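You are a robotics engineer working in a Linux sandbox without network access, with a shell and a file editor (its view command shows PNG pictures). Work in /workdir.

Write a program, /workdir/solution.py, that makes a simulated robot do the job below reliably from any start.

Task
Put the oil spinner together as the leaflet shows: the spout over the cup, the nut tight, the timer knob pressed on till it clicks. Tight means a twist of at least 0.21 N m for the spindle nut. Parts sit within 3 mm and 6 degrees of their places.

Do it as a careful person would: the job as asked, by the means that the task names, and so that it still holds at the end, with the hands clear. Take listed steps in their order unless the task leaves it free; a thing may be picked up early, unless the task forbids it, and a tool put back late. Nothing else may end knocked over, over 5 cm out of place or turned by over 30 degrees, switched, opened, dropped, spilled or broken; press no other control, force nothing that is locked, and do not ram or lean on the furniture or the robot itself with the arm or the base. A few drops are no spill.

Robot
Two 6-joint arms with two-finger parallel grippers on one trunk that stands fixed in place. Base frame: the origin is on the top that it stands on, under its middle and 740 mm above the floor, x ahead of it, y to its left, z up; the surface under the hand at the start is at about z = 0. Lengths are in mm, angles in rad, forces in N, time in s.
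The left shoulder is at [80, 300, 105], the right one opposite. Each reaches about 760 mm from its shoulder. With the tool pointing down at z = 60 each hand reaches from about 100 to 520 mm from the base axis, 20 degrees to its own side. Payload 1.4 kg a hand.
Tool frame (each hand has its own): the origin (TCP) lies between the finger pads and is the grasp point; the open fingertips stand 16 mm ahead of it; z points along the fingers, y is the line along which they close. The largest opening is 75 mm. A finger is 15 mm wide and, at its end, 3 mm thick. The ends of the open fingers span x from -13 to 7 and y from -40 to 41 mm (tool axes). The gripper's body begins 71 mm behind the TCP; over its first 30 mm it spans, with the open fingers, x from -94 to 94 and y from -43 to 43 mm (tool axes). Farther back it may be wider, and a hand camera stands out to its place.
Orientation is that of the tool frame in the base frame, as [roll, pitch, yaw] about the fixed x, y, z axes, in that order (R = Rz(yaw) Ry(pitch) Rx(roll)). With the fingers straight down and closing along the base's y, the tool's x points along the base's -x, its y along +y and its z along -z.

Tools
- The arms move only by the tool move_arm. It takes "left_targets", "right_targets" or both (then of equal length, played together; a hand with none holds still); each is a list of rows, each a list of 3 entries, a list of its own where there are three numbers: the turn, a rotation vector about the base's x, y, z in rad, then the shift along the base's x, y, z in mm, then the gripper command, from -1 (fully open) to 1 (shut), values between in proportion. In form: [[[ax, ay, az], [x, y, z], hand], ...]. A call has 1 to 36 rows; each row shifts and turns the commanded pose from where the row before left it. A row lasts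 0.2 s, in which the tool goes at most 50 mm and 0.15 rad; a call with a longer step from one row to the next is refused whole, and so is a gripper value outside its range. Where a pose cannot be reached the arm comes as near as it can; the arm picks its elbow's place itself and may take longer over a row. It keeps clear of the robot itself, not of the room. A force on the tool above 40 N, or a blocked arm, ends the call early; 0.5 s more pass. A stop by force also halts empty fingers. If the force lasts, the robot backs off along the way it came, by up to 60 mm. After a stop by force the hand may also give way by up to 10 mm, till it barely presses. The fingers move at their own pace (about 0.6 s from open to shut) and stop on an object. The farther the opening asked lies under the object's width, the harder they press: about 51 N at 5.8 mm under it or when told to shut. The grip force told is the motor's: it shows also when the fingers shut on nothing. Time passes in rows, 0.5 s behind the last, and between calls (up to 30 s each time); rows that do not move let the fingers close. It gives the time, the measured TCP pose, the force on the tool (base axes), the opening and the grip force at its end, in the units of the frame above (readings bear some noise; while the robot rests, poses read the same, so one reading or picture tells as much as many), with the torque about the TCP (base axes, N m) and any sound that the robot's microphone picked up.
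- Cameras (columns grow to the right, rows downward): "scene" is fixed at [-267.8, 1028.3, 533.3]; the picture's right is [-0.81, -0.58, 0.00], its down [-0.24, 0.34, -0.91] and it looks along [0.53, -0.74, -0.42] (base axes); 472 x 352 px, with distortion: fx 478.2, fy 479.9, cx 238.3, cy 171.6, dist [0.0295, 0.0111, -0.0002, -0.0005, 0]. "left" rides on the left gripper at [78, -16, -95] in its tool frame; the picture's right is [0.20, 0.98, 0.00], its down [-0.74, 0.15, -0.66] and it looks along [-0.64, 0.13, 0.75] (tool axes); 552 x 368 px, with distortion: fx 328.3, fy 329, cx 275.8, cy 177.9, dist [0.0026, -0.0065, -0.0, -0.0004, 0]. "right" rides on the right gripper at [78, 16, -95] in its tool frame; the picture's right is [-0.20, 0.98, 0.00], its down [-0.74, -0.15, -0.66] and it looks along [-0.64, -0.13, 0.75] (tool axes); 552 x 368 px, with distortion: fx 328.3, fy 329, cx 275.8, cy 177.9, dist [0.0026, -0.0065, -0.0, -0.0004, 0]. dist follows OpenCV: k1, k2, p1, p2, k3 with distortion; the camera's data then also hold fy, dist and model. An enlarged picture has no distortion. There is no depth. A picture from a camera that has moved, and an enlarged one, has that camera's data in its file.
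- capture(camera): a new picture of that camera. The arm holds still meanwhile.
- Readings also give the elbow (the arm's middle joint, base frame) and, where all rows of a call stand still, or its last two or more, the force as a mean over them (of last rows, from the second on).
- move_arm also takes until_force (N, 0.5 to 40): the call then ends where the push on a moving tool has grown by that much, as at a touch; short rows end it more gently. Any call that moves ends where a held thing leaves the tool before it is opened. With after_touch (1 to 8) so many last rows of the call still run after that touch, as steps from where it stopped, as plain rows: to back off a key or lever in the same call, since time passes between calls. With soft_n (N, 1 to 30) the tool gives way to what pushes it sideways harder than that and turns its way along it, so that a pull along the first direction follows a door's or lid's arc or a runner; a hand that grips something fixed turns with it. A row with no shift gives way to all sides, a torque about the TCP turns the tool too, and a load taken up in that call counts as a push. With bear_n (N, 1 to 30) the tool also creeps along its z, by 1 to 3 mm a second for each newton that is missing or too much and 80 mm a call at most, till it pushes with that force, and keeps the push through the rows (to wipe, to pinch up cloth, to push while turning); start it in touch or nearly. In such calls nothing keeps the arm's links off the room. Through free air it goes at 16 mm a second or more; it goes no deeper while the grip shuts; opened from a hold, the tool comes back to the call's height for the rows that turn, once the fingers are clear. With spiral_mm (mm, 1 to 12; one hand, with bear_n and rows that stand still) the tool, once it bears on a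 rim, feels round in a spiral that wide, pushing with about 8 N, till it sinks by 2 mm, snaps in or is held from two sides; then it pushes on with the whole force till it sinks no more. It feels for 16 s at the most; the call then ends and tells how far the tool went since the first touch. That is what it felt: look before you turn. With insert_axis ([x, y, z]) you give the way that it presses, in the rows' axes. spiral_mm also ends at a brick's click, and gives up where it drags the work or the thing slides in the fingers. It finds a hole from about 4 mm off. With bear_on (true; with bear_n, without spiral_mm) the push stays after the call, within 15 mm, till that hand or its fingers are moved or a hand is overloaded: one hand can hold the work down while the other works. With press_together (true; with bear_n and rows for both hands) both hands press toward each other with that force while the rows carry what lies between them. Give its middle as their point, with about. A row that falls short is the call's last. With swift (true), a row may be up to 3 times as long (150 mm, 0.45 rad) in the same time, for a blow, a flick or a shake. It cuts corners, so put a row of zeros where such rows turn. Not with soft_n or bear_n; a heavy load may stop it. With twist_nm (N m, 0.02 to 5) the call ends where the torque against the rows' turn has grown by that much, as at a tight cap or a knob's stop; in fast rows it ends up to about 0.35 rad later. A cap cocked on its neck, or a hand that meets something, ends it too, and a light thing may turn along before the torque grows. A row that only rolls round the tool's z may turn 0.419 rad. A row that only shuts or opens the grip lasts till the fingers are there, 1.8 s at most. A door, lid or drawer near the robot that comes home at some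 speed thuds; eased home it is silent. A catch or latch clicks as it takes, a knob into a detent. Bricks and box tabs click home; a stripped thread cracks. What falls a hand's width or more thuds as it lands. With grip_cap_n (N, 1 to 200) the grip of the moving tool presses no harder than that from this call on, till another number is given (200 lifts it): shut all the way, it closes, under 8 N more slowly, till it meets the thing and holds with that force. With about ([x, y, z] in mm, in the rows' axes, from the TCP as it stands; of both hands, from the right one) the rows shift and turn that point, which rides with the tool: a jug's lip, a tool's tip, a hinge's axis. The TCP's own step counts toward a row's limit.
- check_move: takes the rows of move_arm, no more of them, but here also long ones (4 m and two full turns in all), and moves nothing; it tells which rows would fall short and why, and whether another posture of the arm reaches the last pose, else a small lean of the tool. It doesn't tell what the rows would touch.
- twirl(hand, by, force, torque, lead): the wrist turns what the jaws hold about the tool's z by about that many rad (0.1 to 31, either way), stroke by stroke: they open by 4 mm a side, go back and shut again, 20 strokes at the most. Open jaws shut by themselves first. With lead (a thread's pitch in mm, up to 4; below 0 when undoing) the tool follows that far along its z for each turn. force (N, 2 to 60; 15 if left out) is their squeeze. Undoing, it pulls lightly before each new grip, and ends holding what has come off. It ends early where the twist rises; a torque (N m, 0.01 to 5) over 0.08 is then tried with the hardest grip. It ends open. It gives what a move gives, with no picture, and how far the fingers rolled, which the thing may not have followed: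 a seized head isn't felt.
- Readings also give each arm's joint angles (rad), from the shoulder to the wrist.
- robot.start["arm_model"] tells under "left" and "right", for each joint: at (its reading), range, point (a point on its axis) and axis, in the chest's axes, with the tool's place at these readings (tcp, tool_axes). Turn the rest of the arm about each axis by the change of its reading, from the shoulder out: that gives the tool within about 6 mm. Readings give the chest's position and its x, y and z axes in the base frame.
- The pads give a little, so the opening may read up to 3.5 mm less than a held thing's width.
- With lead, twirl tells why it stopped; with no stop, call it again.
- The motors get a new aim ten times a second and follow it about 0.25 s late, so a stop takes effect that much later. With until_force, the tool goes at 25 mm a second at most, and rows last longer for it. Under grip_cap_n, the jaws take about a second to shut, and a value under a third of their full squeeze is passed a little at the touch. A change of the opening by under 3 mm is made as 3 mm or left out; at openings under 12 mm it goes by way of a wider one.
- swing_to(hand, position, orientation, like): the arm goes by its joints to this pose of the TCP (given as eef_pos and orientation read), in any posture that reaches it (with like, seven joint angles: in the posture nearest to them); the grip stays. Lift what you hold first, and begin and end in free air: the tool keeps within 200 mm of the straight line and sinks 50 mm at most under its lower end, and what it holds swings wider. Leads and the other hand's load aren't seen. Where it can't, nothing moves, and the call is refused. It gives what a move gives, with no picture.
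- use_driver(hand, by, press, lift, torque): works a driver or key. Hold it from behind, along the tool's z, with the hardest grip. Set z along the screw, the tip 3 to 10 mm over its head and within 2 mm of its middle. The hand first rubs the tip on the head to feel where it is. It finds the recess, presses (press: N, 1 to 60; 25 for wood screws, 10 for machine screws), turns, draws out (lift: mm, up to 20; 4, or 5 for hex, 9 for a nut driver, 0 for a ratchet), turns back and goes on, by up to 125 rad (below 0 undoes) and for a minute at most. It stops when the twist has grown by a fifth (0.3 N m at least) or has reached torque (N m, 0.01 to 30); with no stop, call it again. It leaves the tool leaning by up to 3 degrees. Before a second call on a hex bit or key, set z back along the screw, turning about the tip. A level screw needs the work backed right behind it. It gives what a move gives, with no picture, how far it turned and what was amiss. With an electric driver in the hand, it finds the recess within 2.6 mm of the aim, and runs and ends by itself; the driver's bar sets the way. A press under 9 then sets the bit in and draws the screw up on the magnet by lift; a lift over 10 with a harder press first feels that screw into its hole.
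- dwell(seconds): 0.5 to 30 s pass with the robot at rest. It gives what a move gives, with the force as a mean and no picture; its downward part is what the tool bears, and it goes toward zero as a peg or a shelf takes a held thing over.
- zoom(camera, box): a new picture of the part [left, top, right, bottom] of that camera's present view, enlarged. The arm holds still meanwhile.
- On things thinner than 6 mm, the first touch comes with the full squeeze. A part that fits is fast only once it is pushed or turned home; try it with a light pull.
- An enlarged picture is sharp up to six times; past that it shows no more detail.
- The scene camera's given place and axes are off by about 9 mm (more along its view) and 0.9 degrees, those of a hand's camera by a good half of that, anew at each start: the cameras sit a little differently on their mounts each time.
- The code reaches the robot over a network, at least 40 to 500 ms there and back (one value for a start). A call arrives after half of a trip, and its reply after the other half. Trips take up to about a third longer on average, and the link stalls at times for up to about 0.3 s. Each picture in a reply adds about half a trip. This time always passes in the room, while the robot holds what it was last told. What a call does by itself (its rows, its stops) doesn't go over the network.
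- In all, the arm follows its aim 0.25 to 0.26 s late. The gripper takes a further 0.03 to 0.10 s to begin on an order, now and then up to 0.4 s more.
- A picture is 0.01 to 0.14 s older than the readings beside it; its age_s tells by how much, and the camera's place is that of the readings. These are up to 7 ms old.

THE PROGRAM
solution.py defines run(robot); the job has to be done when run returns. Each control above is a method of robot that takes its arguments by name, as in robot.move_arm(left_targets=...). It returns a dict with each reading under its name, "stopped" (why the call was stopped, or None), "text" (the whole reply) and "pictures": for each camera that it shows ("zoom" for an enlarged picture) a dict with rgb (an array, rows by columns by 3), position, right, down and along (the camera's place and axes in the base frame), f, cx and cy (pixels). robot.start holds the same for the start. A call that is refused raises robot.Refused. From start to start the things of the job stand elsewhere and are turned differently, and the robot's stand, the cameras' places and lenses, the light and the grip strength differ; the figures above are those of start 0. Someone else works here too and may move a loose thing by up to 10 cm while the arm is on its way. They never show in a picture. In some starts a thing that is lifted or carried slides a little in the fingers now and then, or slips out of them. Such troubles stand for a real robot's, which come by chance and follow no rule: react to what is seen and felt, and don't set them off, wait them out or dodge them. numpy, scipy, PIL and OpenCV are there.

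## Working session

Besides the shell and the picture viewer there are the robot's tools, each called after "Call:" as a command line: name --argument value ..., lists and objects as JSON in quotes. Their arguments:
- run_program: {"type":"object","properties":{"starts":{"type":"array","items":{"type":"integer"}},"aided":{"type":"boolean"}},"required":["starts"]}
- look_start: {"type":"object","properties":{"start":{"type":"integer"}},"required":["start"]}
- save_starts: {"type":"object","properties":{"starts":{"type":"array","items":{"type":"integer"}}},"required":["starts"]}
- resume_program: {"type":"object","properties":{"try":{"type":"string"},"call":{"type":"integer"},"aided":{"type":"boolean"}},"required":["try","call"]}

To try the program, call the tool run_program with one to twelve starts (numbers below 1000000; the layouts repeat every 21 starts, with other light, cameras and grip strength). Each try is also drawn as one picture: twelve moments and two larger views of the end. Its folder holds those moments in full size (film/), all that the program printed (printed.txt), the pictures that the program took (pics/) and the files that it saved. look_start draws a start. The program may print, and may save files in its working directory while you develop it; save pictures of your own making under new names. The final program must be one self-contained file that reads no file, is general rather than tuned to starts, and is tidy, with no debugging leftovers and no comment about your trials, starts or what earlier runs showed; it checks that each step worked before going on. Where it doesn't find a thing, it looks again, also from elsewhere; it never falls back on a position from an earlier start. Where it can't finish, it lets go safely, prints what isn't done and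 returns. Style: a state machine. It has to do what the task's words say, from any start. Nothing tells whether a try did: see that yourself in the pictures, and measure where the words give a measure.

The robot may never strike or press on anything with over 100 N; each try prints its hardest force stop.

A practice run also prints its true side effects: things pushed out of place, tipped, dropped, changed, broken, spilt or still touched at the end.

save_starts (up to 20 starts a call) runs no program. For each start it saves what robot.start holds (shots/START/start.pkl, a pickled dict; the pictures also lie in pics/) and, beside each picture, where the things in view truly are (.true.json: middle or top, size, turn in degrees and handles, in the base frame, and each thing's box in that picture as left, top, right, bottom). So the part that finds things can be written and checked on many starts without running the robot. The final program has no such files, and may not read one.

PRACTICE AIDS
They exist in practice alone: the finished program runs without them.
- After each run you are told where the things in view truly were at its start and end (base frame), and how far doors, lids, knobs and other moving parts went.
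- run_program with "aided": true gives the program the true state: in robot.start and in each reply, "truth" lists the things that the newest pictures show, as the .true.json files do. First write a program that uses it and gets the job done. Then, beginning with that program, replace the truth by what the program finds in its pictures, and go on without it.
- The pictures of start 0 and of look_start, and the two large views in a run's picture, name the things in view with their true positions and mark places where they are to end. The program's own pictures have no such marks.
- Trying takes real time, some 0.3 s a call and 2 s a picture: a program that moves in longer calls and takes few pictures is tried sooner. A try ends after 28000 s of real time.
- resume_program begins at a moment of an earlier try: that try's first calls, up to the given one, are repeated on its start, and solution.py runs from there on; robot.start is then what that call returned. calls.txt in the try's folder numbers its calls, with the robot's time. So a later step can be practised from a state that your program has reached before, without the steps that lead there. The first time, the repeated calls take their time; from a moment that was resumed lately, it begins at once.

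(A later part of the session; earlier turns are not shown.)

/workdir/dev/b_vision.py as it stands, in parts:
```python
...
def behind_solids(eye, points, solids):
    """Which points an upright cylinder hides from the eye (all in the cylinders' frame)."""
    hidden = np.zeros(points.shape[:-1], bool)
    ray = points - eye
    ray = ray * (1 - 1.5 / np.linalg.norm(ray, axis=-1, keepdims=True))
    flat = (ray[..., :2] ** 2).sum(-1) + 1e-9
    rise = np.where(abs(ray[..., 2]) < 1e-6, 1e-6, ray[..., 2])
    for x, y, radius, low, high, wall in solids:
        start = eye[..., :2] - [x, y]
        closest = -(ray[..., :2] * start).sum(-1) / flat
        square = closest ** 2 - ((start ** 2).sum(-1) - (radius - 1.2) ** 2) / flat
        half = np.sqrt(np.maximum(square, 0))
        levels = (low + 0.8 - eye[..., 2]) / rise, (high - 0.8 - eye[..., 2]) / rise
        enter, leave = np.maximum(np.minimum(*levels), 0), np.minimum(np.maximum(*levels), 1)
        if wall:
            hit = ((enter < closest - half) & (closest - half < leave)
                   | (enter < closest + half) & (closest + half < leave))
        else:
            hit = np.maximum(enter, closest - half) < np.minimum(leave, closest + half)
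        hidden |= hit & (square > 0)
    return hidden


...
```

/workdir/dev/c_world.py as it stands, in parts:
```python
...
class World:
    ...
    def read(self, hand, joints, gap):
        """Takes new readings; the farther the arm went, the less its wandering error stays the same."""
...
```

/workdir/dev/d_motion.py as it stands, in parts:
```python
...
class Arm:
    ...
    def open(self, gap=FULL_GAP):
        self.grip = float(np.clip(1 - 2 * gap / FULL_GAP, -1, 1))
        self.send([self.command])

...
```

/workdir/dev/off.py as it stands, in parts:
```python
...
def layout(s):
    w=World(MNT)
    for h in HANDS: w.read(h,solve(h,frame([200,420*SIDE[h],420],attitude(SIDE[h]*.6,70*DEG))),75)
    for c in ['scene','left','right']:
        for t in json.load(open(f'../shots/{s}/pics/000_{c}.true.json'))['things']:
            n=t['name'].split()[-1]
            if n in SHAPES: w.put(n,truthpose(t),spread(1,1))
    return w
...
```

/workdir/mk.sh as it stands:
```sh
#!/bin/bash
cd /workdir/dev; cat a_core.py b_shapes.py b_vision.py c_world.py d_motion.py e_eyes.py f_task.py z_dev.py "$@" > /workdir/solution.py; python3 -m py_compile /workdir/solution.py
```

```bash
cd /workdir; cat dev/d_motion.py
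```

```text
# ---------------------------------------------------------------- moving

class Trouble(Exception):
    """A step did not go as planned."""


def joint_reading(hand, reply):
    raw, side = reply[hand + "_joint angles"], SIDE[hand]
    joints = np.array([-side * raw[0], raw[1], raw[3], raw[4], side * (raw[5] - PI / 2), side * raw[6]])
    return joints


def tool_reading(hand, reply):
    return frame(reply[hand + "_eef_pos"], Rotation.from_euler("xyz", reply[hand + "_orientation"]).as_matrix())


def between(start, end, count):
    """Poses on the straight way from one pose to another."""
    shares = np.linspace(0, 1, count)[:, None]
    spin = Rotation.from_matrix(end[:3, :3] @ start[:3, :3].T).as_rotvec()
    return frame(start[:3, 3] + shares * (end[:3, 3] - start[:3, 3]),
                 Rotation.from_rotvec(shares * spin).as_matrix() @ start[:3, :3])


def steps_of(poses):
    return (Rotation.from_matrix(poses[1:, :3, :3] @ np.swapaxes(poses[:-1, :3, :3], 1, 2)).as_rotvec(),
            np.diff(poses[:, :3, 3], axis=0))


class Arm:
    """One arm. Its joints are soft and sticky, so each command leads the wanted angle by the friction."""

    def __init__(self, hand, robot, world, rng):
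        self.hand, self.robot, self.world, self.rng = hand, robot, world, rng
        self.command = world.joints[hand].copy()
        self.bias, self.friction = np.zeros(6), np.zeros(6)
        self.grip = -1.0
        self.reply = robot.start

    @property
    def joints(self):
        return self.world.true_joints(self.hand)

    @property
    def tool(self):
        return self.world.tool(self.hand)

    @property
    def gap(self):
        return self.world.gap[self.hand]

    def send(self, commands, **options):
        """Plays joint commands; tells why the robot stopped early, if it did."""
        poses = forward(self.hand, np.vstack([self.command, commands]))
        rows = []
        for spin, shift in zip(*steps_of(poses)):
            parts = int(max(np.linalg.norm(spin) / 0.148, np.linalg.norm(shift) / 49)) + 1
            rows += [[(spin / parts).tolist(), (shift / parts).tolist(), self.grip]] * parts
        before, stopped = self.world.joints[self.hand], None
        for first in range(0, len(rows), 36):
            self.reply = self.robot.move_arm(**{self.hand + "_targets": rows[first:first + 36]}, **options)
            for hand in HANDS:
                self.world.read(hand, joint_reading(hand, self.reply), self.reply[hand + "_finger_gap"])
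            stopped = self.reply["stopped"] or ("out of reach" if "out of reach" in self.reply["text"] else None)
            if stopped:
                break
        now = self.world.joints[self.hand]
        if stopped:
            self.command = now + self.bias
            return stopped
        last_way = self.last_way(np.vstack([self.command, commands]))
        self.command = np.array(commands[-1])
        lag = self.command - now
        self.bias = np.clip(self.bias, lag - self.friction, lag + self.friction)
        slid = (abs(now - before) > 0.004) & (last_way * (lag - self.bias) > 0)
        self.bias = np.where(slid, (self.bias + lag - self.friction * last_way) / 2, self.bias)
        return None

    @staticmethod
    def last_way(commands):
        way = np.zeros(6)
        for step in np.diff(commands, axis=0):
            way = np.where(abs(step) > 0.001, np.sign(step), way)
        return way

    def measure_friction(self):
        """Rocks all joints to and fro: the lag behind the command changes by twice the friction."""
        middle, lags = self.command.copy(), []
        for way in (1, -1):
            end = middle + way * np.array([0.04, 0.04, -0.04, 0.06, 0.06, 0.06])
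            self.send(np.vstack([np.linspace(self.command, end, 6)[1:], end]))
            lags.append(self.command - self.world.joints[self.hand])
        self.friction = np.clip(abs(lags[0] - lags[1]) / 2 * 0.9, 0.001, 0.04)
        self.bias = (lags[0] + lags[1]) / 2

    def commands_for(self, path, pace):
        """Commands that take the true joints along a path at up to pace mm a row, eased at both ends."""
        path = path - self.world.joint_errors(self.hand, path)
        path[0] = self.world.joints[self.hand]
        spins, shifts = steps_of(forward(self.hand, path))
        cost = np.max([np.linalg.norm(spins, axis=1) * 310, np.linalg.norm(shifts, axis=1),
                       abs(np.diff(path, axis=0)).max(1) * 250], axis=0) / pace + 1e-6
        marks = np.concatenate([[0], np.cumsum(cost)])
        count = int(np.ceil(marks[-1])) + 2
        index = np.arange(count)
        speed = np.minimum(np.minimum(index + 1, count - index), 3.0)
        times = np.concatenate([[0], np.cumsum(speed)]) / speed.sum() * marks[-1]
        wanted = np.column_stack([np.interp(times, marks, path[:, k]) for k in range(6)])
        lead = np.clip(self.command - wanted[0] - self.bias, -self.friction, self.friction)
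        commands = []
        for step, joints in zip(np.diff(wanted, axis=0), wanted[1:]):
            lead = np.clip(lead + step * self.friction / 0.001, -self.friction, self.friction)
            commands.append(joints + self.bias + lead)
        return np.clip(commands + commands[-1:], JOINT_LOW + 0.003, JOINT_HIGH - 0.003)

    def follow(self, path, pace=40.0, **options):
        stopped = self.send(self.commands_for(np.vstack([self.joints, path]), pace), **options)
        if stopped:
            raise Trouble(f"the {self.hand} arm stopped: {stopped}")

    def line(self, pose, pace=15.0, **options):
        path = solve(self.hand, between(self.tool, pose, 12))[1:]
        if joint_room(path[2:]).min() < 0:
            raise Trouble(f"the {self.hand} arm cannot reach there")
        self.follow(path, pace, **options)

    def settle(self, pose, tolerance=0.8, pace=15.0):
        """Goes straight to a pose and corrects until the readings agree with it."""
        for _ in range(4):
            miss = to_twist(inverse(pose) @ self.tool)
            if np.linalg.norm(miss[:3]) < tolerance and np.linalg.norm(miss[3:]) < tolerance * 0.8 * DEG:
                return
            self.line(pose, pace)

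    def open(self, gap=FULL_GAP):
        self.grip = float(np.clip(1 - 2 * gap / FULL_GAP, -1, 1))
        self.send([self.command])

    def close(self, force):
        self.grip = 1.0
        for _ in range(3):
            gap = self.gap
            self.send([self.command] * 2, grip_cap_n=float(force))
            if self.reply[self.hand + "_gripper_force"] > 0.6 * min(force, 40) or abs(self.gap - gap) < 0.3:
                return

    def held(self):
        name = self.world.held(self.hand)
        return name and (name, self.world.poses[name])

    def clear_path(self, start, end, margin, floor):
        """Whether the straight way between two joint poses keeps the margin; its ends may be tighter."""
        path = np.linspace(start, end, int(abs(end - start).max() / 0.045) + 3)
        held = self.held()
        if held and (forward(self.hand, path) @ held[1])[:, 2, 2].min() < np.cos((14 if held[0] == "drum" else 35) * DEG):
            return False
        if self.world.clearance(self.hand, path[len(path) // 4::max(len(path) // 4, 1)], held=held, floor=-50).min() < 0:
            return False
        clearance = self.world.clearance(self.hand, path, held=held, floor=floor)
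        gone = abs(path - start).max(1), abs(path - end).max(1)
        wanted = np.minimum(margin, np.minimum(clearance[0] - 2.5 + 40 * gone[0], clearance[-1] - 2.5 + 40 * gone[1]))
        return bool((clearance >= wanted).all())

    def route(self, goal, floor, margin=18.0):
        """Joint poses that lead to a goal round the obstacles, or None."""
        start, held = self.joints, self.held()
        if self.clear_path(start, goal, margin, floor):
            return [start, goal]
        count = 1500
        swing = self.rng.uniform(min(start[0], goal[0]) - 0.4, max(start[0], goal[0]) + 0.4, count)
        reach, heading = self.rng.uniform(150, 540, count), swing + self.rng.normal(0, 0.6, count)
        places = root(self.hand) + np.column_stack([reach * np.cos(swing), reach * np.sin(swing),
                                                    self.rng.uniform(20, 340, count)])
        if held:
            rot = inverse(held[1])[:3, :3]
            rot = turn(2, heading - np.arctan2(-rot[0, 1], rot[1, 1])) @ turn(1, -self.rng.normal(0, 0.1, count)) @ rot
        else:
            rot = attitude(heading, self.rng.uniform(0, 1.3, count))
        vias = solve(self.hand, frame(places, rot))
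        mixes = start + self.rng.random((count, 1)) * (goal - start) + self.rng.normal(0, 0.3, (count, 6))
        vias = np.vstack([vias, mixes])
        vias = vias[joint_room(vias) > 0.08]
        vias = vias[np.argsort(np.linalg.norm(vias - start, axis=1) + np.linalg.norm(vias - goal, axis=1))[:700]]
        vias = vias[self.world.clearance(self.hand, vias, held=held, floor=floor) > margin + 4]
        vias = np.vstack([vias[:25], vias[25::max(len(vias) // 50, 1)]])
        from_start, to_goal = [], []
        for via in vias:
            first, second = self.clear_path(start, via, margin, floor), self.clear_path(via, goal, margin, floor)
            if first and second:
                return [start, via, goal]
            from_start += [via] * first
            to_goal += [via] * second
        pairs = sorted(((a, b) for a in from_start for b in to_goal), key=lambda pair: np.linalg.norm(pair[0] - pair[1]))
        return next(([start, a, b, goal] for a, b in pairs[:60] if self.clear_path(a, b, margin, floor)), None)

    def travel(self, goal, floor=None):
        """Goes to joint angles through free air; tells whether it found a way."""
        floor = max(self.world.unexplored, 30.0) if floor is None else floor
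        route = self.route(goal, floor) or self.route(goal, floor, 8.0)
        if route:
            path = np.vstack([np.linspace(a, b, 12)[1:] for a, b in zip(route, route[1:])])
            self.follow(path, 28.0 if self.world.held(self.hand) else 42.0)
        return bool(route)

    def go(self, pose):
        goal = solve(self.hand, pose)
        if joint_room(goal) < 0.01 or not self.travel(goal):
            raise Trouble(f"the {self.hand} arm finds no free way")

    def park(self):
        goal = solve(self.hand, frame([230, 370 * SIDE[self.hand], 420], attitude(0.4 * SIDE[self.hand], 72 * DEG)))
        if abs(goal - self.joints).max() > 0.1 and not self.travel(goal):
            raise Trouble(f"the {self.hand} arm finds no way back")
```

```bash
cd /workdir; cat dev/e_eyes.py dev/f_task.py dev/z_dev.py; cat dev/x.py
```

```text
# ---------------------------------------------------------------- looking

LYING_TILT = {"base": 0.15, "cup": 2, "drum": 0.7, "seal": 8, "hub": 9, "basket": 3.5, "nut": 3, "lid": 3, "knob": 9}
GOOD_FIT = 0.3


def lying_doubt(name, shift):
    return spread([shift, shift, 0.2 if name == "base" else 4.5], [LYING_TILT[name]] * 2 + [15])


def ring_kernel(inner, outer):
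    y, x = np.mgrid[-int(outer) - 1:int(outer) + 2, -int(outer) - 1:int(outer) + 2]
    radius = np.hypot(x, y)
    ring = ramp(radius, inner - 1, inner) * ramp(radius, outer + 1, outer)
    return (ring / ring.sum()).astype(np.float32), np.arctan2(y, x)


def smear(image, kernel):
    return cv2.filter2D(image.astype(np.float32), -1, kernel.astype(np.float32), borderType=cv2.BORDER_CONSTANT)


class Eyes:
    """Takes pictures with the hand cameras, finds parts in them and updates the world."""

    def __init__(self, robot, world, arms, rng):
        self.robot, self.world, self.arms, self.rng = robot, world, arms, rng
        self.blank = {hand: Picture(hand, robot.start["pictures"][hand]) for hand in HANDS}

    def capture(self, hand):
        return Picture(hand, self.robot.capture(camera=hand)["pictures"][hand])

    def zoom(self, hand, points, border=12.0):
        """A picture enlarged round some points of the base frame."""
        whole = self.blank[hand]
        seen = apply(inverse(self.world.camera(hand)), points)
        pixels = np.clip(whole.project(seen), 0, whole.size)
        low, high = pixels.min(0), pixels.max(0)
        scale = whole.focal[0] / max(seen[:, 2].mean(), 60)
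        share = np.clip(((high - low + 2 * border * scale) / whole.size).max(), max(0.18, scale / 3.5), 1)
        if share > 0.9:
            return self.capture(hand)
        corner = np.clip((low + high - share * whole.size) / 2, 0, (1 - share) * whole.size)
        box = [int(value) for value in (*corner, *(corner + share * whole.size))]
        return Picture(hand, self.robot.zoom(camera=hand, box=box)["pictures"]["zoom"])

    def visibility(self, hand, name):
        """A test of which points of a part, at some pose in the camera, can be seen."""
        camera = self.world.camera(hand)

        def visible(points, pose):
            own = behind_solids(inverse(pose)[:3, 3], points, SHAPES[name].solids[:2 if name == "lid" else None])
            return ~own & ~self.world.hidden(camera[None, :3, 3], apply(camera @ pose, points), [name])
        return visible

    def open_image(self, picture, pixels):
        """Which pixels the camera's own gripper leaves free."""
        mount = self.world.mount(picture.hand)
        rays = np.concatenate([(pixels - picture.centre) / picture.focal, np.ones(pixels.shape[:-1] + (1,))], -1)
        return picture.contains(pixels) & ~behind_gripper(mount[:3, 3], apply(mount, 500 * rays.reshape(-1, 3)),
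                                                          self.world.gap[picture.hand], 1.5).reshape(pixels.shape[:-1])

    def calibrate_mount(self, picture):
        """Finds the camera's place on the gripper from the open fingertips."""
        guess, covariance = self.world.expect(picture.hand, picture.hand)
        fit = fit_model(picture, guess, covariance, FINGERTIPS, lambda points, _: np.ones(len(points), bool), self.rng)
        if fit and min(fit.share(0), fit.share(1)) > 0.5:
            self.world.update(picture.hand, picture.hand, fit)

    def track(self, picture, name, least=GOOD_FIT):
        """Fits a part near where it is believed to be; the fit if it is a good one, else None."""
        guess, covariance = self.world.expect(picture.hand, name)
        fit = fit_model(picture, guess, covariance * 1.5, SHAPES[name].pieces, self.visibility(picture.hand, name), self.rng)
        if not fit or fit.lines.count < 16 or fit.quality < least or fit.surprise > 22:
            return None
        self.world.update(picture.hand, name, fit)
        return fit

    def look(self, hand, names, points=None):
        """Takes a picture, enlarged if points are given, and tracks parts in it; gives those that were seen."""
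        picture = self.capture(hand) if points is None else self.zoom(hand, points)
        fits = {name: self.track(picture, name) for name in names if name in self.world.poses}
        return {name: fit for name, fit in fits.items() if fit}

    def skin(self, name):
        return apply(self.world.pose(name), SHAPES[name].skin)

    def candidates(self, picture, name, count=4):
        """Places where the picture, laid onto the plane of a part's top, shows a circle of its size and colour."""
        shape, camera = SHAPES[name], self.world.camera(picture.hand)
        cell = 2.5 if shape.radius > 50 else 1.5
        xs = np.arange(-60, 700, cell)
        ys = np.arange(camera[1, 3] - 560, camera[1, 3] + 560, cell)
        grid = np.stack([*np.meshgrid(xs, ys), np.full((len(ys), len(xs)), shape.height + 5.0)], -1)
        seen = apply(inverse(camera), grid.reshape(-1, 3)).reshape(grid.shape)
        pixels = picture.project(seen)
        coarse = np.stack(np.meshgrid(np.arange(0, picture.size[0], 4), np.arange(0, picture.size[1], 4)), -1)
        free = cv2.erode(self.open_image(picture, coarse.astype(float)).astype(np.float32), np.ones((3, 3)))
        valid = (picture.sample(pixels / 4, free) > 0.5) & (seen[..., 2] > 40) & (np.linalg.norm(seen, axis=-1) < 640)
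        flat = picture.sample(pixels)
        root_image = cv2.GaussianBlur(np.sqrt(flat + 0.01), (0, 0), 0.7)
        dx, dy = cv2.Sobel(root_image, -1, 1, 0) / 8, cv2.Sobel(root_image, -1, 0, 1) / 8
        energy = (dx * dx + dy * dy).sum(-1)
        weight = valid / (energy + 0.012 ** 2)
        radius = shape.radius / cell
        ring, angle = ring_kernel(radius * 0.97 - 0.3, radius * 1.03 + 0.3)
        cover = smear(valid, ring)
        roundness = (smear(weight * (dx * dx - dy * dy).sum(-1), ring * np.cos(2 * angle))
                     + smear(weight * 2 * (dx * dy).sum(-1), ring * np.sin(2 * angle))) / np.maximum(cover, 0.7)
        disc = ring_kernel(radius * 0.35, radius * 0.8)[0]
        match = colour_match(flat, shape.colour) * valid
        inside = smear(match, disc) / np.maximum(smear(valid, disc), 0.5)
        score = np.maximum(roundness, 0) * inside
        if shape.colour != "steel":
            around = ring_kernel(radius * 1.2, radius * 1.7)[0]
            score += 0.4 * inside * np.maximum(inside - smear(match, around) / np.maximum(smear(valid, around), 0.1), 0)
        score *= (cover > 0.55) & (grid[..., 0] > 10) & (grid[..., 0] < 650) & (abs(grid[..., 1]) < 760)
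        rows, columns = np.nonzero((score == maximum_filter(score, int(min(radius, 12)) | 1)) & (score > 0.06))
        order = np.argsort(-score[rows, columns])[:count]
        return [grid[rows[k], columns[k]] - shape.height * UP for k in order]

    def timer_yaw(self, picture, place):
        """The side of the spinner's base on which its blue timer box stands."""
        yaws = np.arange(0, 2 * PI, 5 * DEG)
        box = block(np.linspace(105, 140, 4), np.linspace(-24, 24, 5), (20, 53))
        points = apply(inverse(self.world.camera(picture.hand)) @ frame(place, turn(2, yaws)), box)
        pixels = picture.project(points)
        body = picture.project(apply(inverse(self.world.camera(picture.hand)) @ frame(place), lathe((98, 0), (98, 90))))
        mask = np.ones(picture.rgb.shape[:2], np.float32)
        cv2.fillConvexPoly(mask, cv2.convexHull(body.astype(np.int32)), 0)
        usable = picture.sample(pixels, mask) * self.open_image(picture, pixels)
        blue = (usable * (colour_match(picture.sample(pixels), "blue") - 0.35)).mean(1)
        return yaws[blue.argmax()], blue.max()

    def fit_new(self, picture, name, pose):
        camera = self.world.camera(picture.hand)
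        guess = inverse(camera) @ pose
        ray = -inverse(guess)[:3, 3]
        doubt = lying_doubt(name, 2.5 + SHAPES[name].radius / 25)
        covariance = np.diag(np.hypot(doubt, spread(0, 2.5 if name == "base" else 0.7)) ** 2)
        covariance[:3, :3] += np.outer(ray, ray) * (0.05 if name == "base" else 0.015) ** 2
        pieces = [piece for piece in SHAPES[name].pieces if piece.points is not SPOUT]
        return fit_model(picture, guess, covariance, pieces, self.visibility(picture.hand, name), self.rng)

    def adopt(self, picture, name, fit):
        pose = self.world.camera(picture.hand) @ fit.pose
        upright = frame([*pose[:2, 3], 0 if name == "base" else 4], turn(2, yaw_of(pose)))
        self.world.put(name, upright, lying_doubt(name, 40))
        self.world.update(picture.hand, name, fit)

    def find_base(self, picture):
        for place in self.candidates(picture, "base", 3):
            yaw, blue = self.timer_yaw(picture, place)
            fit = self.fit_new(picture, "base", frame(place - 5 * UP, turn(2, yaw))) if blue > 0.12 else None
            if fit and fit.share(0) > 0.45 and fit.share(1) > 0.35:
                self.adopt(picture, "base", fit)
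                return True
        return False

    def view(self, hand, targets, distances, slopes, worth=None, spotlight=False, apart=None, margin=22.0):
        """Moves a camera to where it sees most of some points; gives which it sees, or None.

        slopes is the range of the view's angle below the level. With spotlight each try aims at
        one of the points, not at their middle. apart is a direction that the view should not share.
        """
        world, arm, rng, count = self.world, self.arms[hand], self.rng, 30000
        worth = np.ones(len(targets)) if worth is None else worth
        aims = targets[rng.choice(len(targets), count, p=worth / worth.sum())] if spotlight else targets.mean(0)
        slope, distance = rng.uniform(*slopes, count) * DEG, rng.uniform(*distances, count)
        sight = turn(2, rng.uniform(-PI, PI, count)) @ turn(1, PI / 2 + slope)
        rot = sight @ turn(2, rng.uniform(-PI, PI, count)) @ turn(0, -rng.uniform(0, 0.3, count))
        cameras = frame(aims - distance[:, None] * sight[..., 2], rot)
        tools = cameras @ inverse(world.mount(hand))
        joints = solve(hand, tools)
        floor = max(world.unexplored, 40.0)
        keep = np.nonzero((joint_room(joints) > 0.1) & (np.minimum(tools, cameras)[:, 2, 3] > floor + margin + 12))[0][:900]
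        if not len(keep):
            return None
        cameras, joints = cameras[keep], joints[keep]
        points = apply(inverse(cameras), targets)
        sees = self.open_image(self.blank[hand], self.blank[hand].project(points) * 1.06 - 0.06 * self.blank[hand].centre)
        sees &= (points[..., 2] > 60) & (np.linalg.norm(points, axis=-1) < 1.35 * distances[1])
        sees &= ~world.hidden(cameras[:, None, :3, 3], targets[None], hands=[OTHER[hand]])
        score = (sees * worth).sum(1) / worth.sum()
        score = score / max(score.max(), 1e-6) - 0.04 * np.linalg.norm(joints - arm.joints, axis=1)
        if apart is not None:
            score -= 0.6 * (sight[keep, :, 2] @ apart) ** 2
        order = [k for k in np.argsort(-score) if sees[k].any()][:300]
        attempts = 0
        for first in range(0, len(order), 50):
            batch = np.array(order[first:first + 50])
            for k in batch[world.clearance(hand, joints[batch], held=arm.held(), floor=floor) > margin]:
                attempts += 1
                if arm.travel(joints[k]):
                    return sees[k]
                if attempts > 3:
                    return None
        return None


class Job:
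    def __init__(self, robot):
        self.rng = np.random.default_rng(1)
        start = robot.start
        mounts = {}
        for hand in HANDS:
            shot = start["pictures"][hand]
            axes = Rotation.from_matrix(np.column_stack([shot["right"], shot["down"], shot["along"]])).as_matrix()
            mounts[hand] = inverse(tool_reading(hand, start)) @ frame(shot["position"], axes)
        self.world = World(mounts)
        for hand in HANDS:
            self.world.read(hand, joint_reading(hand, start), start[hand + "_finger_gap"])
        self.arms = {hand: Arm(hand, robot, self.world, self.rng) for hand in HANDS}
        self.eyes = Eyes(robot, self.world, self.arms, self.rng)

    def run(self):
        world,eyes=self.world,self.eyes
        for hand, arm in self.arms.items():
            eyes.calibrate_mount(eyes.blank[hand])
            tool = arm.tool
            heading = np.arctan2(-tool[0, 1], tool[1, 1])
            arm.follow(solve(hand, np.array([frame([*tool[:2, 3], z], attitude(heading, lean * DEG))
                                             for z, lean in ((max(tool[2,3],145), 6), (180, 14), (230, 27), (280, 38), (330, 50))])), 25)
            arm.measure_friction();print('friction',arm.friction*1000,arm.bias*1000)
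        for arm in self.arms.values(): arm.park()
        region=block(np.linspace(180,460,6),np.linspace(-250,300,10),[60])
        for k in range(6):
            hand=HANDS[k%2]
            sees=eyes.view(hand,region,(350,520),(25,90),spotlight=True)
            if sees is None: continue
            pic=eyes.capture(hand);eyes.calibrate_mount(pic)
            if eyes.find_base(pic): break
            region=region[~sees] if (~sees).sum()>3 else region
            self.arms[hand].park()
        world.unexplored=140
        for hand in (hand,OTHER[hand]):
            apart=None
            for slopes in ((50,90),(25,50),(35,80)):
                if eyes.view(hand,eyes.skin('base')[::5],(270,420),slopes,apart=apart) is None: continue
                apart=world.camera(hand)[:3,2]
                pic=eyes.capture(hand);eyes.calibrate_mount(pic);eyes.track(pic,'base')
            self.arms[hand].park()
        for hand in HANDS:
            cells=block(np.arange(50,560,35),world.position('base')[1]+SIDE[hand]*np.arange(130,520,35),[15])
            for k in range(5):
                sees=eyes.view(hand,cells,(260,400),(45,90),spotlight=True)
                if sees is None: break
                pic=eyes.capture(hand);eyes.track(pic,'base')
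                cells=cells[~sees];print(hand,'left',len(cells))
                if len(cells)<3: break
            self.arms[hand].park()


# ======== dev wrapper
import pickle,signal,time,sys,traceback,os
np.set_printoptions(precision=1,suppress=True,linewidth=190)
class Spy:
    def __init__(s,robot):
        s.r=robot;s.start=robot.start;s.Refused=robot.Refused;s.log=[('start',{},robot.start)];s.n=0;s.truth={};s.t=0;s.real=0;s.note(robot.start)
    def note(s,r):
        s.t=r.get('time',s.t)
        for t in r.get('truth',[]): s.truth[t['name'].split()[-1]]=t
    def __getattr__(s,n):
        def f(**k):
            t=time.time();r=getattr(s.r,n)(**k);s.real+=time.time()-t;s.n+=1;s.note(r);s.log.append((n,k,r))
            extra=[l for l in r['text'].split('\n')[0:] if any(w in l for w in ('sound','heard','click','thud','crack','reach','stop'))]
            if r.get('stopped') or extra: print(f'  #{s.n} {n} STOP',r.get('stopped'),extra)
            return r
        return f
SPY=None;PICS=[]
def truthpose(t):
    n=t['name'].split()[-1];c=np.array(t['centre'],float);y=t['yaw']*DEG
    if n=='base': return frame([c[0],c[1],0],turn(2,y))@frame([10,0,0])
    c[2]-=t['size'][2]/2
    if n=='drum': return frame(c,turn(2,y+PI))@frame([-19,0,0])
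    return frame(c)
def terr(w,name):
    if name not in SPY.truth or name not in w.poses: return ''
    T=truthpose(SPY.truth[name]);P=w.pose(name);e=(P[:3,3]+(P[:3,2]-UP)*SHAPES[name].height/2)-T[:3,3]
    return f'err {e} tilt {tilt_of(P)/DEG:.1f}/{SPY.truth[name]["tilt"]}'+(f' yaw {wrap(yaw_of(P)-yaw_of(T))/DEG:.1f}' if name in('base','drum') else '')
def overlay(pic,fit,col,txt):
    if not hasattr(pic,'im'): pic.im=(pic.rgb**.8*255).astype(np.uint8).copy();pic.k=0;pic.n=SPY.n
    if fit:
        for u,wt in zip(pic.project(apply(fit.pose,fit.lines.points)),fit.weight): cv2.circle(pic.im,tuple(np.int32(u*8)),9,col if wt>.3 else (255,0,0),-1,cv2.LINE_AA,3)
    pic.k+=1;cv2.putText(pic.im,f'#{pic.n}{pic.hand[0]} '+txt,(4,368-16*pic.k+8),0,.5,(255,255,0),1,cv2.LINE_AA)
    cv2.imwrite(f'o{pic.n:03d}{pic.hand[0]}.jpg',pic.im[...,::-1])
_fm=fit_model;LAST=[None]
def fit_model(*a):
    LAST[0]=_fm(*a);return LAST[0]
def _wrap(cls,name,after):
    f=getattr(cls,name)
    def g(self,*a,**k):
        r=f(self,*a,**k);after(self,r,*a,**k);return r
    setattr(cls,name,g)
def fdesc(f): return 'none' if not f else f'q{f.quality:.2f} s{f.surprise:.0f} n{f.lines.count} '+'/'.join(f'{f.share(i)*10:.0f}' if (f.lines.which==i).any() else '-' for i in range(f.lines.which.max()+1))
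def _tr(s,r,pic,name,*a,**k):
    print(f'  #{SPY.n}{pic.hand[0]} {name}',fdesc(LAST[0]),'' if r else 'REJ',terr(s.world,name) if r else '');overlay(pic,LAST[0],(255,0,255) if r else (0,128,255),name+' '+fdesc(LAST[0]))
_wrap(Eyes,'track',_tr)
def _ad(s,r,pic,name,fit): print(f'  #{SPY.n}{pic.hand[0]} NEW {name}',fdesc(fit),s.world.position(name),terr(s.world,name));overlay(pic,fit,(0,255,0),'new '+name+' '+fdesc(fit))
_wrap(Eyes,'adopt',_ad)
_wrap(Eyes,'calibrate_mount',lambda s,r,pic:print('  mount',pic.hand,fdesc(LAST[0]),s.world.state[s.world.slots[pic.hand]][MOUNT]*[1,1,1,57,57,57]) if SPY.n<30 else 0)
def _pic(s,r,*a,**k): PICS.append((SPY.n,r.hand,s.world.snapshot(),dict(s.world.joints),dict(s.world.gap)))
_wrap(Eyes,'capture',_pic);_wrap(Eyes,'zoom',_pic)
class Watchdog(BaseException): pass
def _alarm(*a): raise Watchdog()
def run(robot):
    global SPY
    signal.signal(signal.SIGALRM,_alarm);signal.alarm(LIMIT);t0=time.time();SPY=Spy(robot);job=None
    so=sys.stdout;sys.stdout=open('log.txt','w',buffering=1)
    try:
        job=Job(SPY);MAIN(job)
    except BaseException: traceback.print_exc(file=sys.stdout);so.write(traceback.format_exc()[-400:])
    signal.alarm(0)
    msg=f'real {time.time()-t0:.0f}s (robot {SPY.real:.0f}) cpu {time.process_time():.0f} calls {SPY.n} pics {len(PICS)}';print(msg);so.write(msg+'\n')
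    for h in HANDS: print(h,'arm',job.world.state[job.world.slots[h]][:12]/DEG*10)
    sys.stdout=so
    pickle.dump(dict(log=SPY.log,pics=PICS,mounts=job.world.mounts),open('log.pkl','wb'))
LIMIT=900
def MAIN(job): job.run()
LIMIT=300
```

View /workdir/start0/pics/000_scene.png

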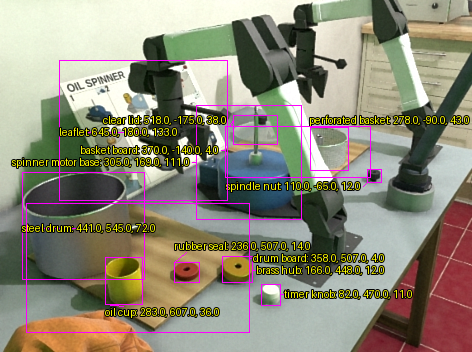

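```bash
cd /workdir; ls; ls runs | tail -5; cat dev/off.py; cat dev/a6.py; cat shots/0/pics/000_scene.true.json | head -c 2500; cat mont.py
```

```text
__pycache__
dev
m1.png
m2.png
mk.sh
mont.py
pics
runs
shots
solution.py
start0
006_start17
007_start18
008_start18
009_start0
009_start17
import json,pickle,sys,time
for f in 'a_core b_shapes b_vision c_world'.split(): exec(open(f+'.py').read())
np.set_printoptions(precision=1,suppress=True,linewidth=170)
MNT={h:frame([78,-16*SIDE[h],-95.4],Rotation.from_rotvec(v).as_matrix()) for h,v in (('left',[-.5993,-.4879,1.3043]),('right',[-.5147,-.6326,1.6904]))}
NM={'base':'base','cup':'cup','drum':'drum','seal':'seal','hub':'hub','basket':'basket','nut':'nut','lid':'lid','knob':'knob'}
def truthpose(t):
    n=t['name'].split()[-1];c=np.array(t['centre'],float);y=t['yaw']*DEG
    if n=='base': return frame([c[0],c[1],0],turn(2,y))@frame([10,0,0])
    c[2]-=t['size'][2]/2
    if n=='drum': return frame(c,turn(2,y+PI))@frame([-19,0,0])
    return frame(c)
def layout(s):
    w=World(MNT)
    for h in HANDS: w.read(h,solve(h,frame([200,420*SIDE[h],420],attitude(SIDE[h]*.6,70*DEG))),75)
    for c in ['scene','left','right']:
        for t in json.load(open(f'../shots/{s}/pics/000_{c}.true.json'))['things']:
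            n=t['name'].split()[-1]
            if n in SHAPES: w.put(n,truthpose(t),spread(1,1))
    return w
STARTS=[0,1,2,3,5,6,7,8,10,13,14,15,17,18,19]
from off import *
A=np.arange(-45,76,5);Ps=np.arange(-180,180,6)
for name in ['knob','cup']:
 for s in STARTS:
  w=layout(s);sh=SHAPES[name];B=w.pose('base');src=w.pose(name) if name in w.poses else None;out=''
  for h in HANDS:
    al,ps=np.meshgrid(A*DEG,Ps*DEG,indexing='ij');G=frame([0,0,sh.grip_height],attitude(ps,al))@frame(-PAD)
    def ev(T,gap,floor,up):
        q=solve(h,T@G);room=np.minimum(joint_room(q),joint_room(solve(h,shifted(T@G,up*UP))));c=np.full(al.shape,-9.);k=room>.06
        if k.any(): c[k]=w.clearance(h,q[k],gap,None,[name],floor)
        return c
    sn=w.snapshot();pk=ev(src,sh.grip_width+16,src[2,3]-8,50).max(1) if src is not None else np.zeros(len(A))
    if name=='knob':
        for n in ORDER[:-1]: w.put(n,B@frame(SHAPES[n].seat,turn(2,PI)),spread(1,1),'base')
    c=ev(frame((B@frame(sh.seat))[:3,3]),sh.grip_width+6,6,22);w.restore(sn)
    good=[f"{a}{'*' if p>=9 else ''}:{cc.max():.0f}" for a,cc,p in zip(A,c,pk) if cc.max()>(2 if name=='knob' else 8)]
    out+=f" | {h[0]} "+(' '.join(good) if name=='knob' else ' '.join([g for g in good if '*' in g][::3]))
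  print(name,s,round(yaw_of(B)/DEG),out,flush=True)
{"time_s": 0.0, "things": [{"name": "spinner motor base", "centre": [305.0, 169.0, 111.0], "size": [313.0, 184.0, 222.0], "yaw": 4.0, "tilt": 0, "foot_top_z": [0.0, 222.0], "box": [196, 105, 301, 219]}, {"name": "steel drum", "centre": [441.0, 545.0, 72.0], "size": [218.0, 180.0, 128.0], "yaw": 77.0, "tilt": 0, "foot_top_z": [8.0, 136.0], "box": [22, 172, 144, 279]}, {"name": "perforated basket", "centre": [278.0, -90.0, 43.0], "size": [150.0, 150.0, 70.0], "yaw": -90.0, "tilt": 0, "foot_top_z": [8.0, 78.0], "box": [310, 127, 348, 170]}, {"name": "rubber seal", "centre": [236.0, 507.0, 14.0], "size": [44.0, 42.0, 12.0], "yaw": -103.0, "tilt": 0, "foot_top_z": [8.0, 20.0], "box": [174, 262, 199, 282]}, {"name": "brass hub", "centre": [166.0, 448.0, 12.0], "size": [54.0, 54.0, 16.0], "yaw": -12.0, "tilt": 10, "foot_top_z": [-1.0, 26.0], "box": [222, 256, 252, 282]}, {"name": "oil cup", "centre": [283.0, 607.0, 36.0], "size": [56.0, 55.0, 56.0], "yaw": 72.0, "tilt": 0, "foot_top_z": [8.0, 64.0], "box": [105, 257, 142, 304]}, {"name": "clear lid", "centre": [518.0, -175.0, 38.0], "size": [184.0, 184.0, 60.0], "yaw": 60.0, "tilt": 0, "foot_top_z": [8.0, 68.0], "box": [233, 115, 277, 144]}, {"name": "spindle nut", "centre": [110.0, -65.0, 12.0], "size": [32.0, 32.0, 24.0], "yaw": 103.0, "tilt": 0, "foot_top_z": [0.0, 24.0], "box": [367, 169, 381, 182]}, {"name": "timer knob", "centre": [82.0, 470.0, 11.0], "size": [30.0, 30.0, 21.0], "yaw": 141.0, "tilt": 0, "foot_top_z": [0.0, 21.0], "box": [261, 284, 280, 305]}, {"name": "basket board", "centre": [370.0, -140.0, 4.0], "size": [260.0, 340.0, 8.0], "yaw": -90.0, "tilt": 0, "foot_top_z": [0.0, 8.0], "box": [225, 126, 370, 177]}, {"name": "drum board", "centre": [358.0, 507.0,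 4.0], "size": [260.0, 340.0, 8.0], "yaw": -90.0, "tilt": 0, "foot_top_z": [0.0, 8.0], "box": [26, 203, 249, 332]}, {"name": "leaflet", "centre": [645.0, 180.0, 133.0], "size": [420.0, 193.0, 265.0], "yaw": -90.0, "tilt": 0, "foot_top_z": [0.0, 265.0], "box": [59, 60, 227, 200]}]}import sys,pickle,numpy as np,cv2,json,glob
from PIL import Image
def mont(ims,cols,out,scale=1):
    h=max(i.shape[0] for i in ims);w=max(i.shape[1] for i in ims)
    rows=(len(ims)+cols-1)//cols
    M=np.zeros((rows*h,cols*w,3),np.uint8)
    for k,i in enumerate(ims):
        M[k//cols*h:k//cols*h+i.shape[0],k%cols*w:k%cols*w+i.shape[1]]=i[...,:3]
    if scale!=1: M=cv2.resize(M,None,fx=scale,fy=scale,interpolation=cv2.INTER_AREA if scale<1 else cv2.INTER_CUBIC)
    Image.fromarray(M).save(out)
if __name__=='__main__':
    out=sys.argv[1];cols=int(sys.argv[2]);sc=float(sys.argv[3])
    mont([np.array(Image.open(f).convert('RGB')) for f in sys.argv[4:]],cols,out,sc)
```

```bash
cd /workdir/dev; python3 - <<'E'
s=open('b_vision.py').read()
s=s.replace('''    hidden = np.zeros(points.shape[:-1], bool)
    ray = points - eye
''','''    ray = points - eye
    hidden = np.zeros(ray.shape[:-1], bool)
''')
open('b_vision.py','w').write(s)
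E
cat > t1.py <<'E'
from off import *
for f in 'd_motion e_eyes'.split(): exec(open(f+'.py').read())
w=layout(0)
print(w.hidden(np.random.rand(5,1,3)*400,np.random.rand(1,7,3)*300).shape, w.hidden(np.random.rand(1,3)*400,np.random.rand(7,3)*300).shape)
E
python3 t1.py; cd ..; ./mk.sh x.py
```

```text
(5, 7) (7,)
```

Call:
run_program --starts '[0,3,17]' --aided true

```text
start 0: the program ran to its end; ended at 129 s after 53 calls; force stops 0; side effects: none; picture: runs/010_start0/film.png
truly, at the start (base frame, mm): spinner motor base middle [305.0, 169.0, 111.0], turned 4.0 degrees; steel drum middle [441.0, 545.0, 72.0], turned 77.0 degrees; perforated basket middle [278.0, -90.0, 43.0], turned -90.0 degrees; rubber seal middle [236.0, 507.0, 14.0], turned -103.0 degrees; brass hub middle [166.0, 448.0, 12.0], turned -12.0 degrees; oil cup middle [283.0, 607.0, 36.0], turned 72.0 degrees; clear lid middle [518.0, -175.0, 38.0], turned 60.0 degrees; spindle nut middle [110.0, -65.0, 12.0], turned 103.0 degrees; timer knob middle [82.0, 470.0, 11.0], turned 141.0 degrees; basket board middle [370.0, -140.0, 4.0], turned -90.0 degrees; drum board middle [358.0, 507.0, 4.0], turned -90.0 degrees; leaflet middle [645.0, 180.0, 133.0], turned -90.0 degrees
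truly, at the end (base frame, mm): spinner motor base middle [305.0, 169.0, 111.0], turned 4.0 degrees; steel drum middle [441.0, 545.0, 72.0], turned 77.0 degrees; perforated basket middle [278.0, -90.0, 43.0], turned -90.0 degrees; rubber seal middle [236.0, 507.0, 14.0], turned -103.0 degrees; brass hub middle [166.0, 448.0, 12.0], turned -12.0 degrees; oil cup middle [283.0, 607.0, 36.0], turned 72.0 degrees; clear lid middle [518.0, -175.0, 38.0], turned 60.0 degrees; timer knob middle [82.0, 470.0, 11.0], turned 141.0 degrees
real 72s (robot 69) cpu 3 calls 53 pics 19

start 3: the program ran to its end; ended at 110 s after 46 calls; force stops 0; side effects: none; picture: runs/010_start3/film.png
truly, at the start (base frame, mm): spinner motor base middle [291.0, -102.0, 111.0], turned 160.0 degrees; steel drum middle [439.0, 193.0, 72.0], turned -87.0 degrees; perforated basket middle [218.0, -547.0, 43.0], turned -172.0 degrees; rubber seal middle [135.0, 212.0, 6.0], turned 142.0 degrees; brass hub middle [240.0, 158.0, 16.0], turned -121.0 degrees; oil cup middle [280.0, 314.0, 36.0], turned -172.0 degrees; clear lid middle [516.0, -547.0, 36.0], turned -179.0 degrees; spindle nut middle [127.0, -366.0, 12.0], turned 17.0 degrees; timer knob middle [89.0, 76.0, 11.0], turned -57.0 degrees; drum board middle [370.0, 200.0, 4.0], turned -90.0 degrees; basket board middle [363.0, -486.0, 4.0], turned -85.0 degrees; leaflet middle [645.0, -120.0, 133.0], turned -90.0 degrees; orange t-shirt middle [206.0, 468.0, 34.0], its own corners (two of the hem, then the upper outer ends) [[250.0, 454.0, 1.0], [194.0, 451.0, 2.0], [102.0, 446.0, 1.0], [254.0, 519.0, 1.0]], the middle of its top edge [169.0, 472.0, 55.0], 19% lying open; folded blue t-shirt middle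 [600.0, 505.0, 31.0], turned -89.0 degrees; folded blue t-shirt middle [610.0, 509.0, 10.0], turned -91.0 degrees
truly, at the end (base frame, mm): spinner motor base middle [291.0, -102.0, 111.0], turned 160.0 degrees; steel drum middle [439.0, 193.0, 72.0], turned -87.0 degrees; perforated basket middle [218.0, -547.0, 43.0], turned -172.0 degrees; rubber seal middle [135.0, 212.0, 6.0], turned 142.0 degrees; oil cup middle [280.0, 314.0, 36.0], turned -172.0 degrees; clear lid middle [516.0, -547.0, 36.0], turned -179.0 degrees; spindle nut middle [127.0, -366.0, 12.0], turned 17.0 degrees; timer knob middle [89.0, 76.0, 11.0], turned -57.0 degrees; orange t-shirt middle [206.0, 468.0, 34.0], its own corners (two of the hem, then the upper outer ends) [[250.0, 454.0, 1.0], [194.0, 451.0, 2.0], [102.0, 446.0, 1.0], [254.0, 519.0, 1.0]], the middle of its top edge [169.0, 472.0, 55.0], 19% lying open
real 63s (robot 60) cpu 3 calls 46 pics 17

start 17: the program ran to its end; ended at 112 s after 46 calls; force stops 0; side effects: none; picture: runs/010_start17/film.png
truly, at the start (base frame, mm): spinner motor base middle [246.0, -15.0, 111.0], turned 159.0 degrees; steel drum middle [471.0, 299.0, 72.0], turned -175.0 degrees; perforated basket middle [232.0, -324.0, 43.0], turned -46.0 degrees; rubber seal middle [217.0, 289.0, 14.0], turned 62.0 degrees; brass hub middle [288.0, 289.0, 16.0], turned -92.0 degrees; oil cup middle [277.0, 385.0, 36.0], turned -92.0 degrees; clear lid middle [536.0, -364.0, 38.0], turned -81.0 degrees; spindle nut middle [205.0, -479.0, 20.0], turned -132.0 degrees; timer knob middle [212.0, 368.0, 19.0], turned 152.0 degrees; drum board middle [363.0, 296.0, 4.0], turned -92.0 degrees; basket board middle [360.0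, -351.0, 4.0], turned -89.0 degrees; orange t-shirt middle [206.0, 568.0, 34.0], its own corners (two of the hem, then the upper outer ends) [[250.0, 554.0, 1.0], [194.0, 551.0, 2.0], [102.0, 546.0, 1.0], [254.0, 619.0, 1.0]], the middle of its top edge [169.0, 572.0, 55.0], 19% lying open; leaflet middle [645.0, -20.0, 133.0], turned -90.0 degrees; folded blue t-shirt middle [600.0, 605.0, 31.0], turned -89.0 degrees; folded blue t-shirt middle [610.0, 609.0, 10.0], turned -91.0 degrees
truly, at the end (base frame, mm): spinner motor base middle [246.0, -15.0, 111.0], turned 159.0 degrees; steel drum middle [471.0, 299.0, 72.0], turned -175.0 degrees; perforated basket middle [232.0, -324.0, 43.0], turned -46.0 degrees; rubber seal middle [217.0, 289.0, 14.0], turned 62.0 degrees; brass hub middle [288.0, 289.0, 16.0], turned -92.0 degrees; oil cup middle [277.0, 385.0, 36.0], turned -92.0 degrees; clear lid middle [536.0, -364.0, 38.0], turned -81.0 degrees; spindle nut middle [205.0, -479.0, 20.0], turned -132.0 degrees; timer knob middle [212.0, 368.0, 19.0], turned 152.0 degrees; basket board middle [360.0, -351.0, 4.0], turned -89.0 degrees; orange t-shirt middle [206.0, 568.0, 34.0], its own corners (two of the hem, then the upper outer ends) [[250.0, 554.0, 1.0], [194.0, 551.0, 2.0], [102.0, 546.0, 1.0], [254.0, 619.0, 1.0]], the middle of its top edge [169.0, 572.0, 55.0], 19% lying open; drum board middle [363.0, 296.0, 4.0], turned -92.0 degrees
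real 63s (robot 61) cpu 3 calls 46 pics 17
```

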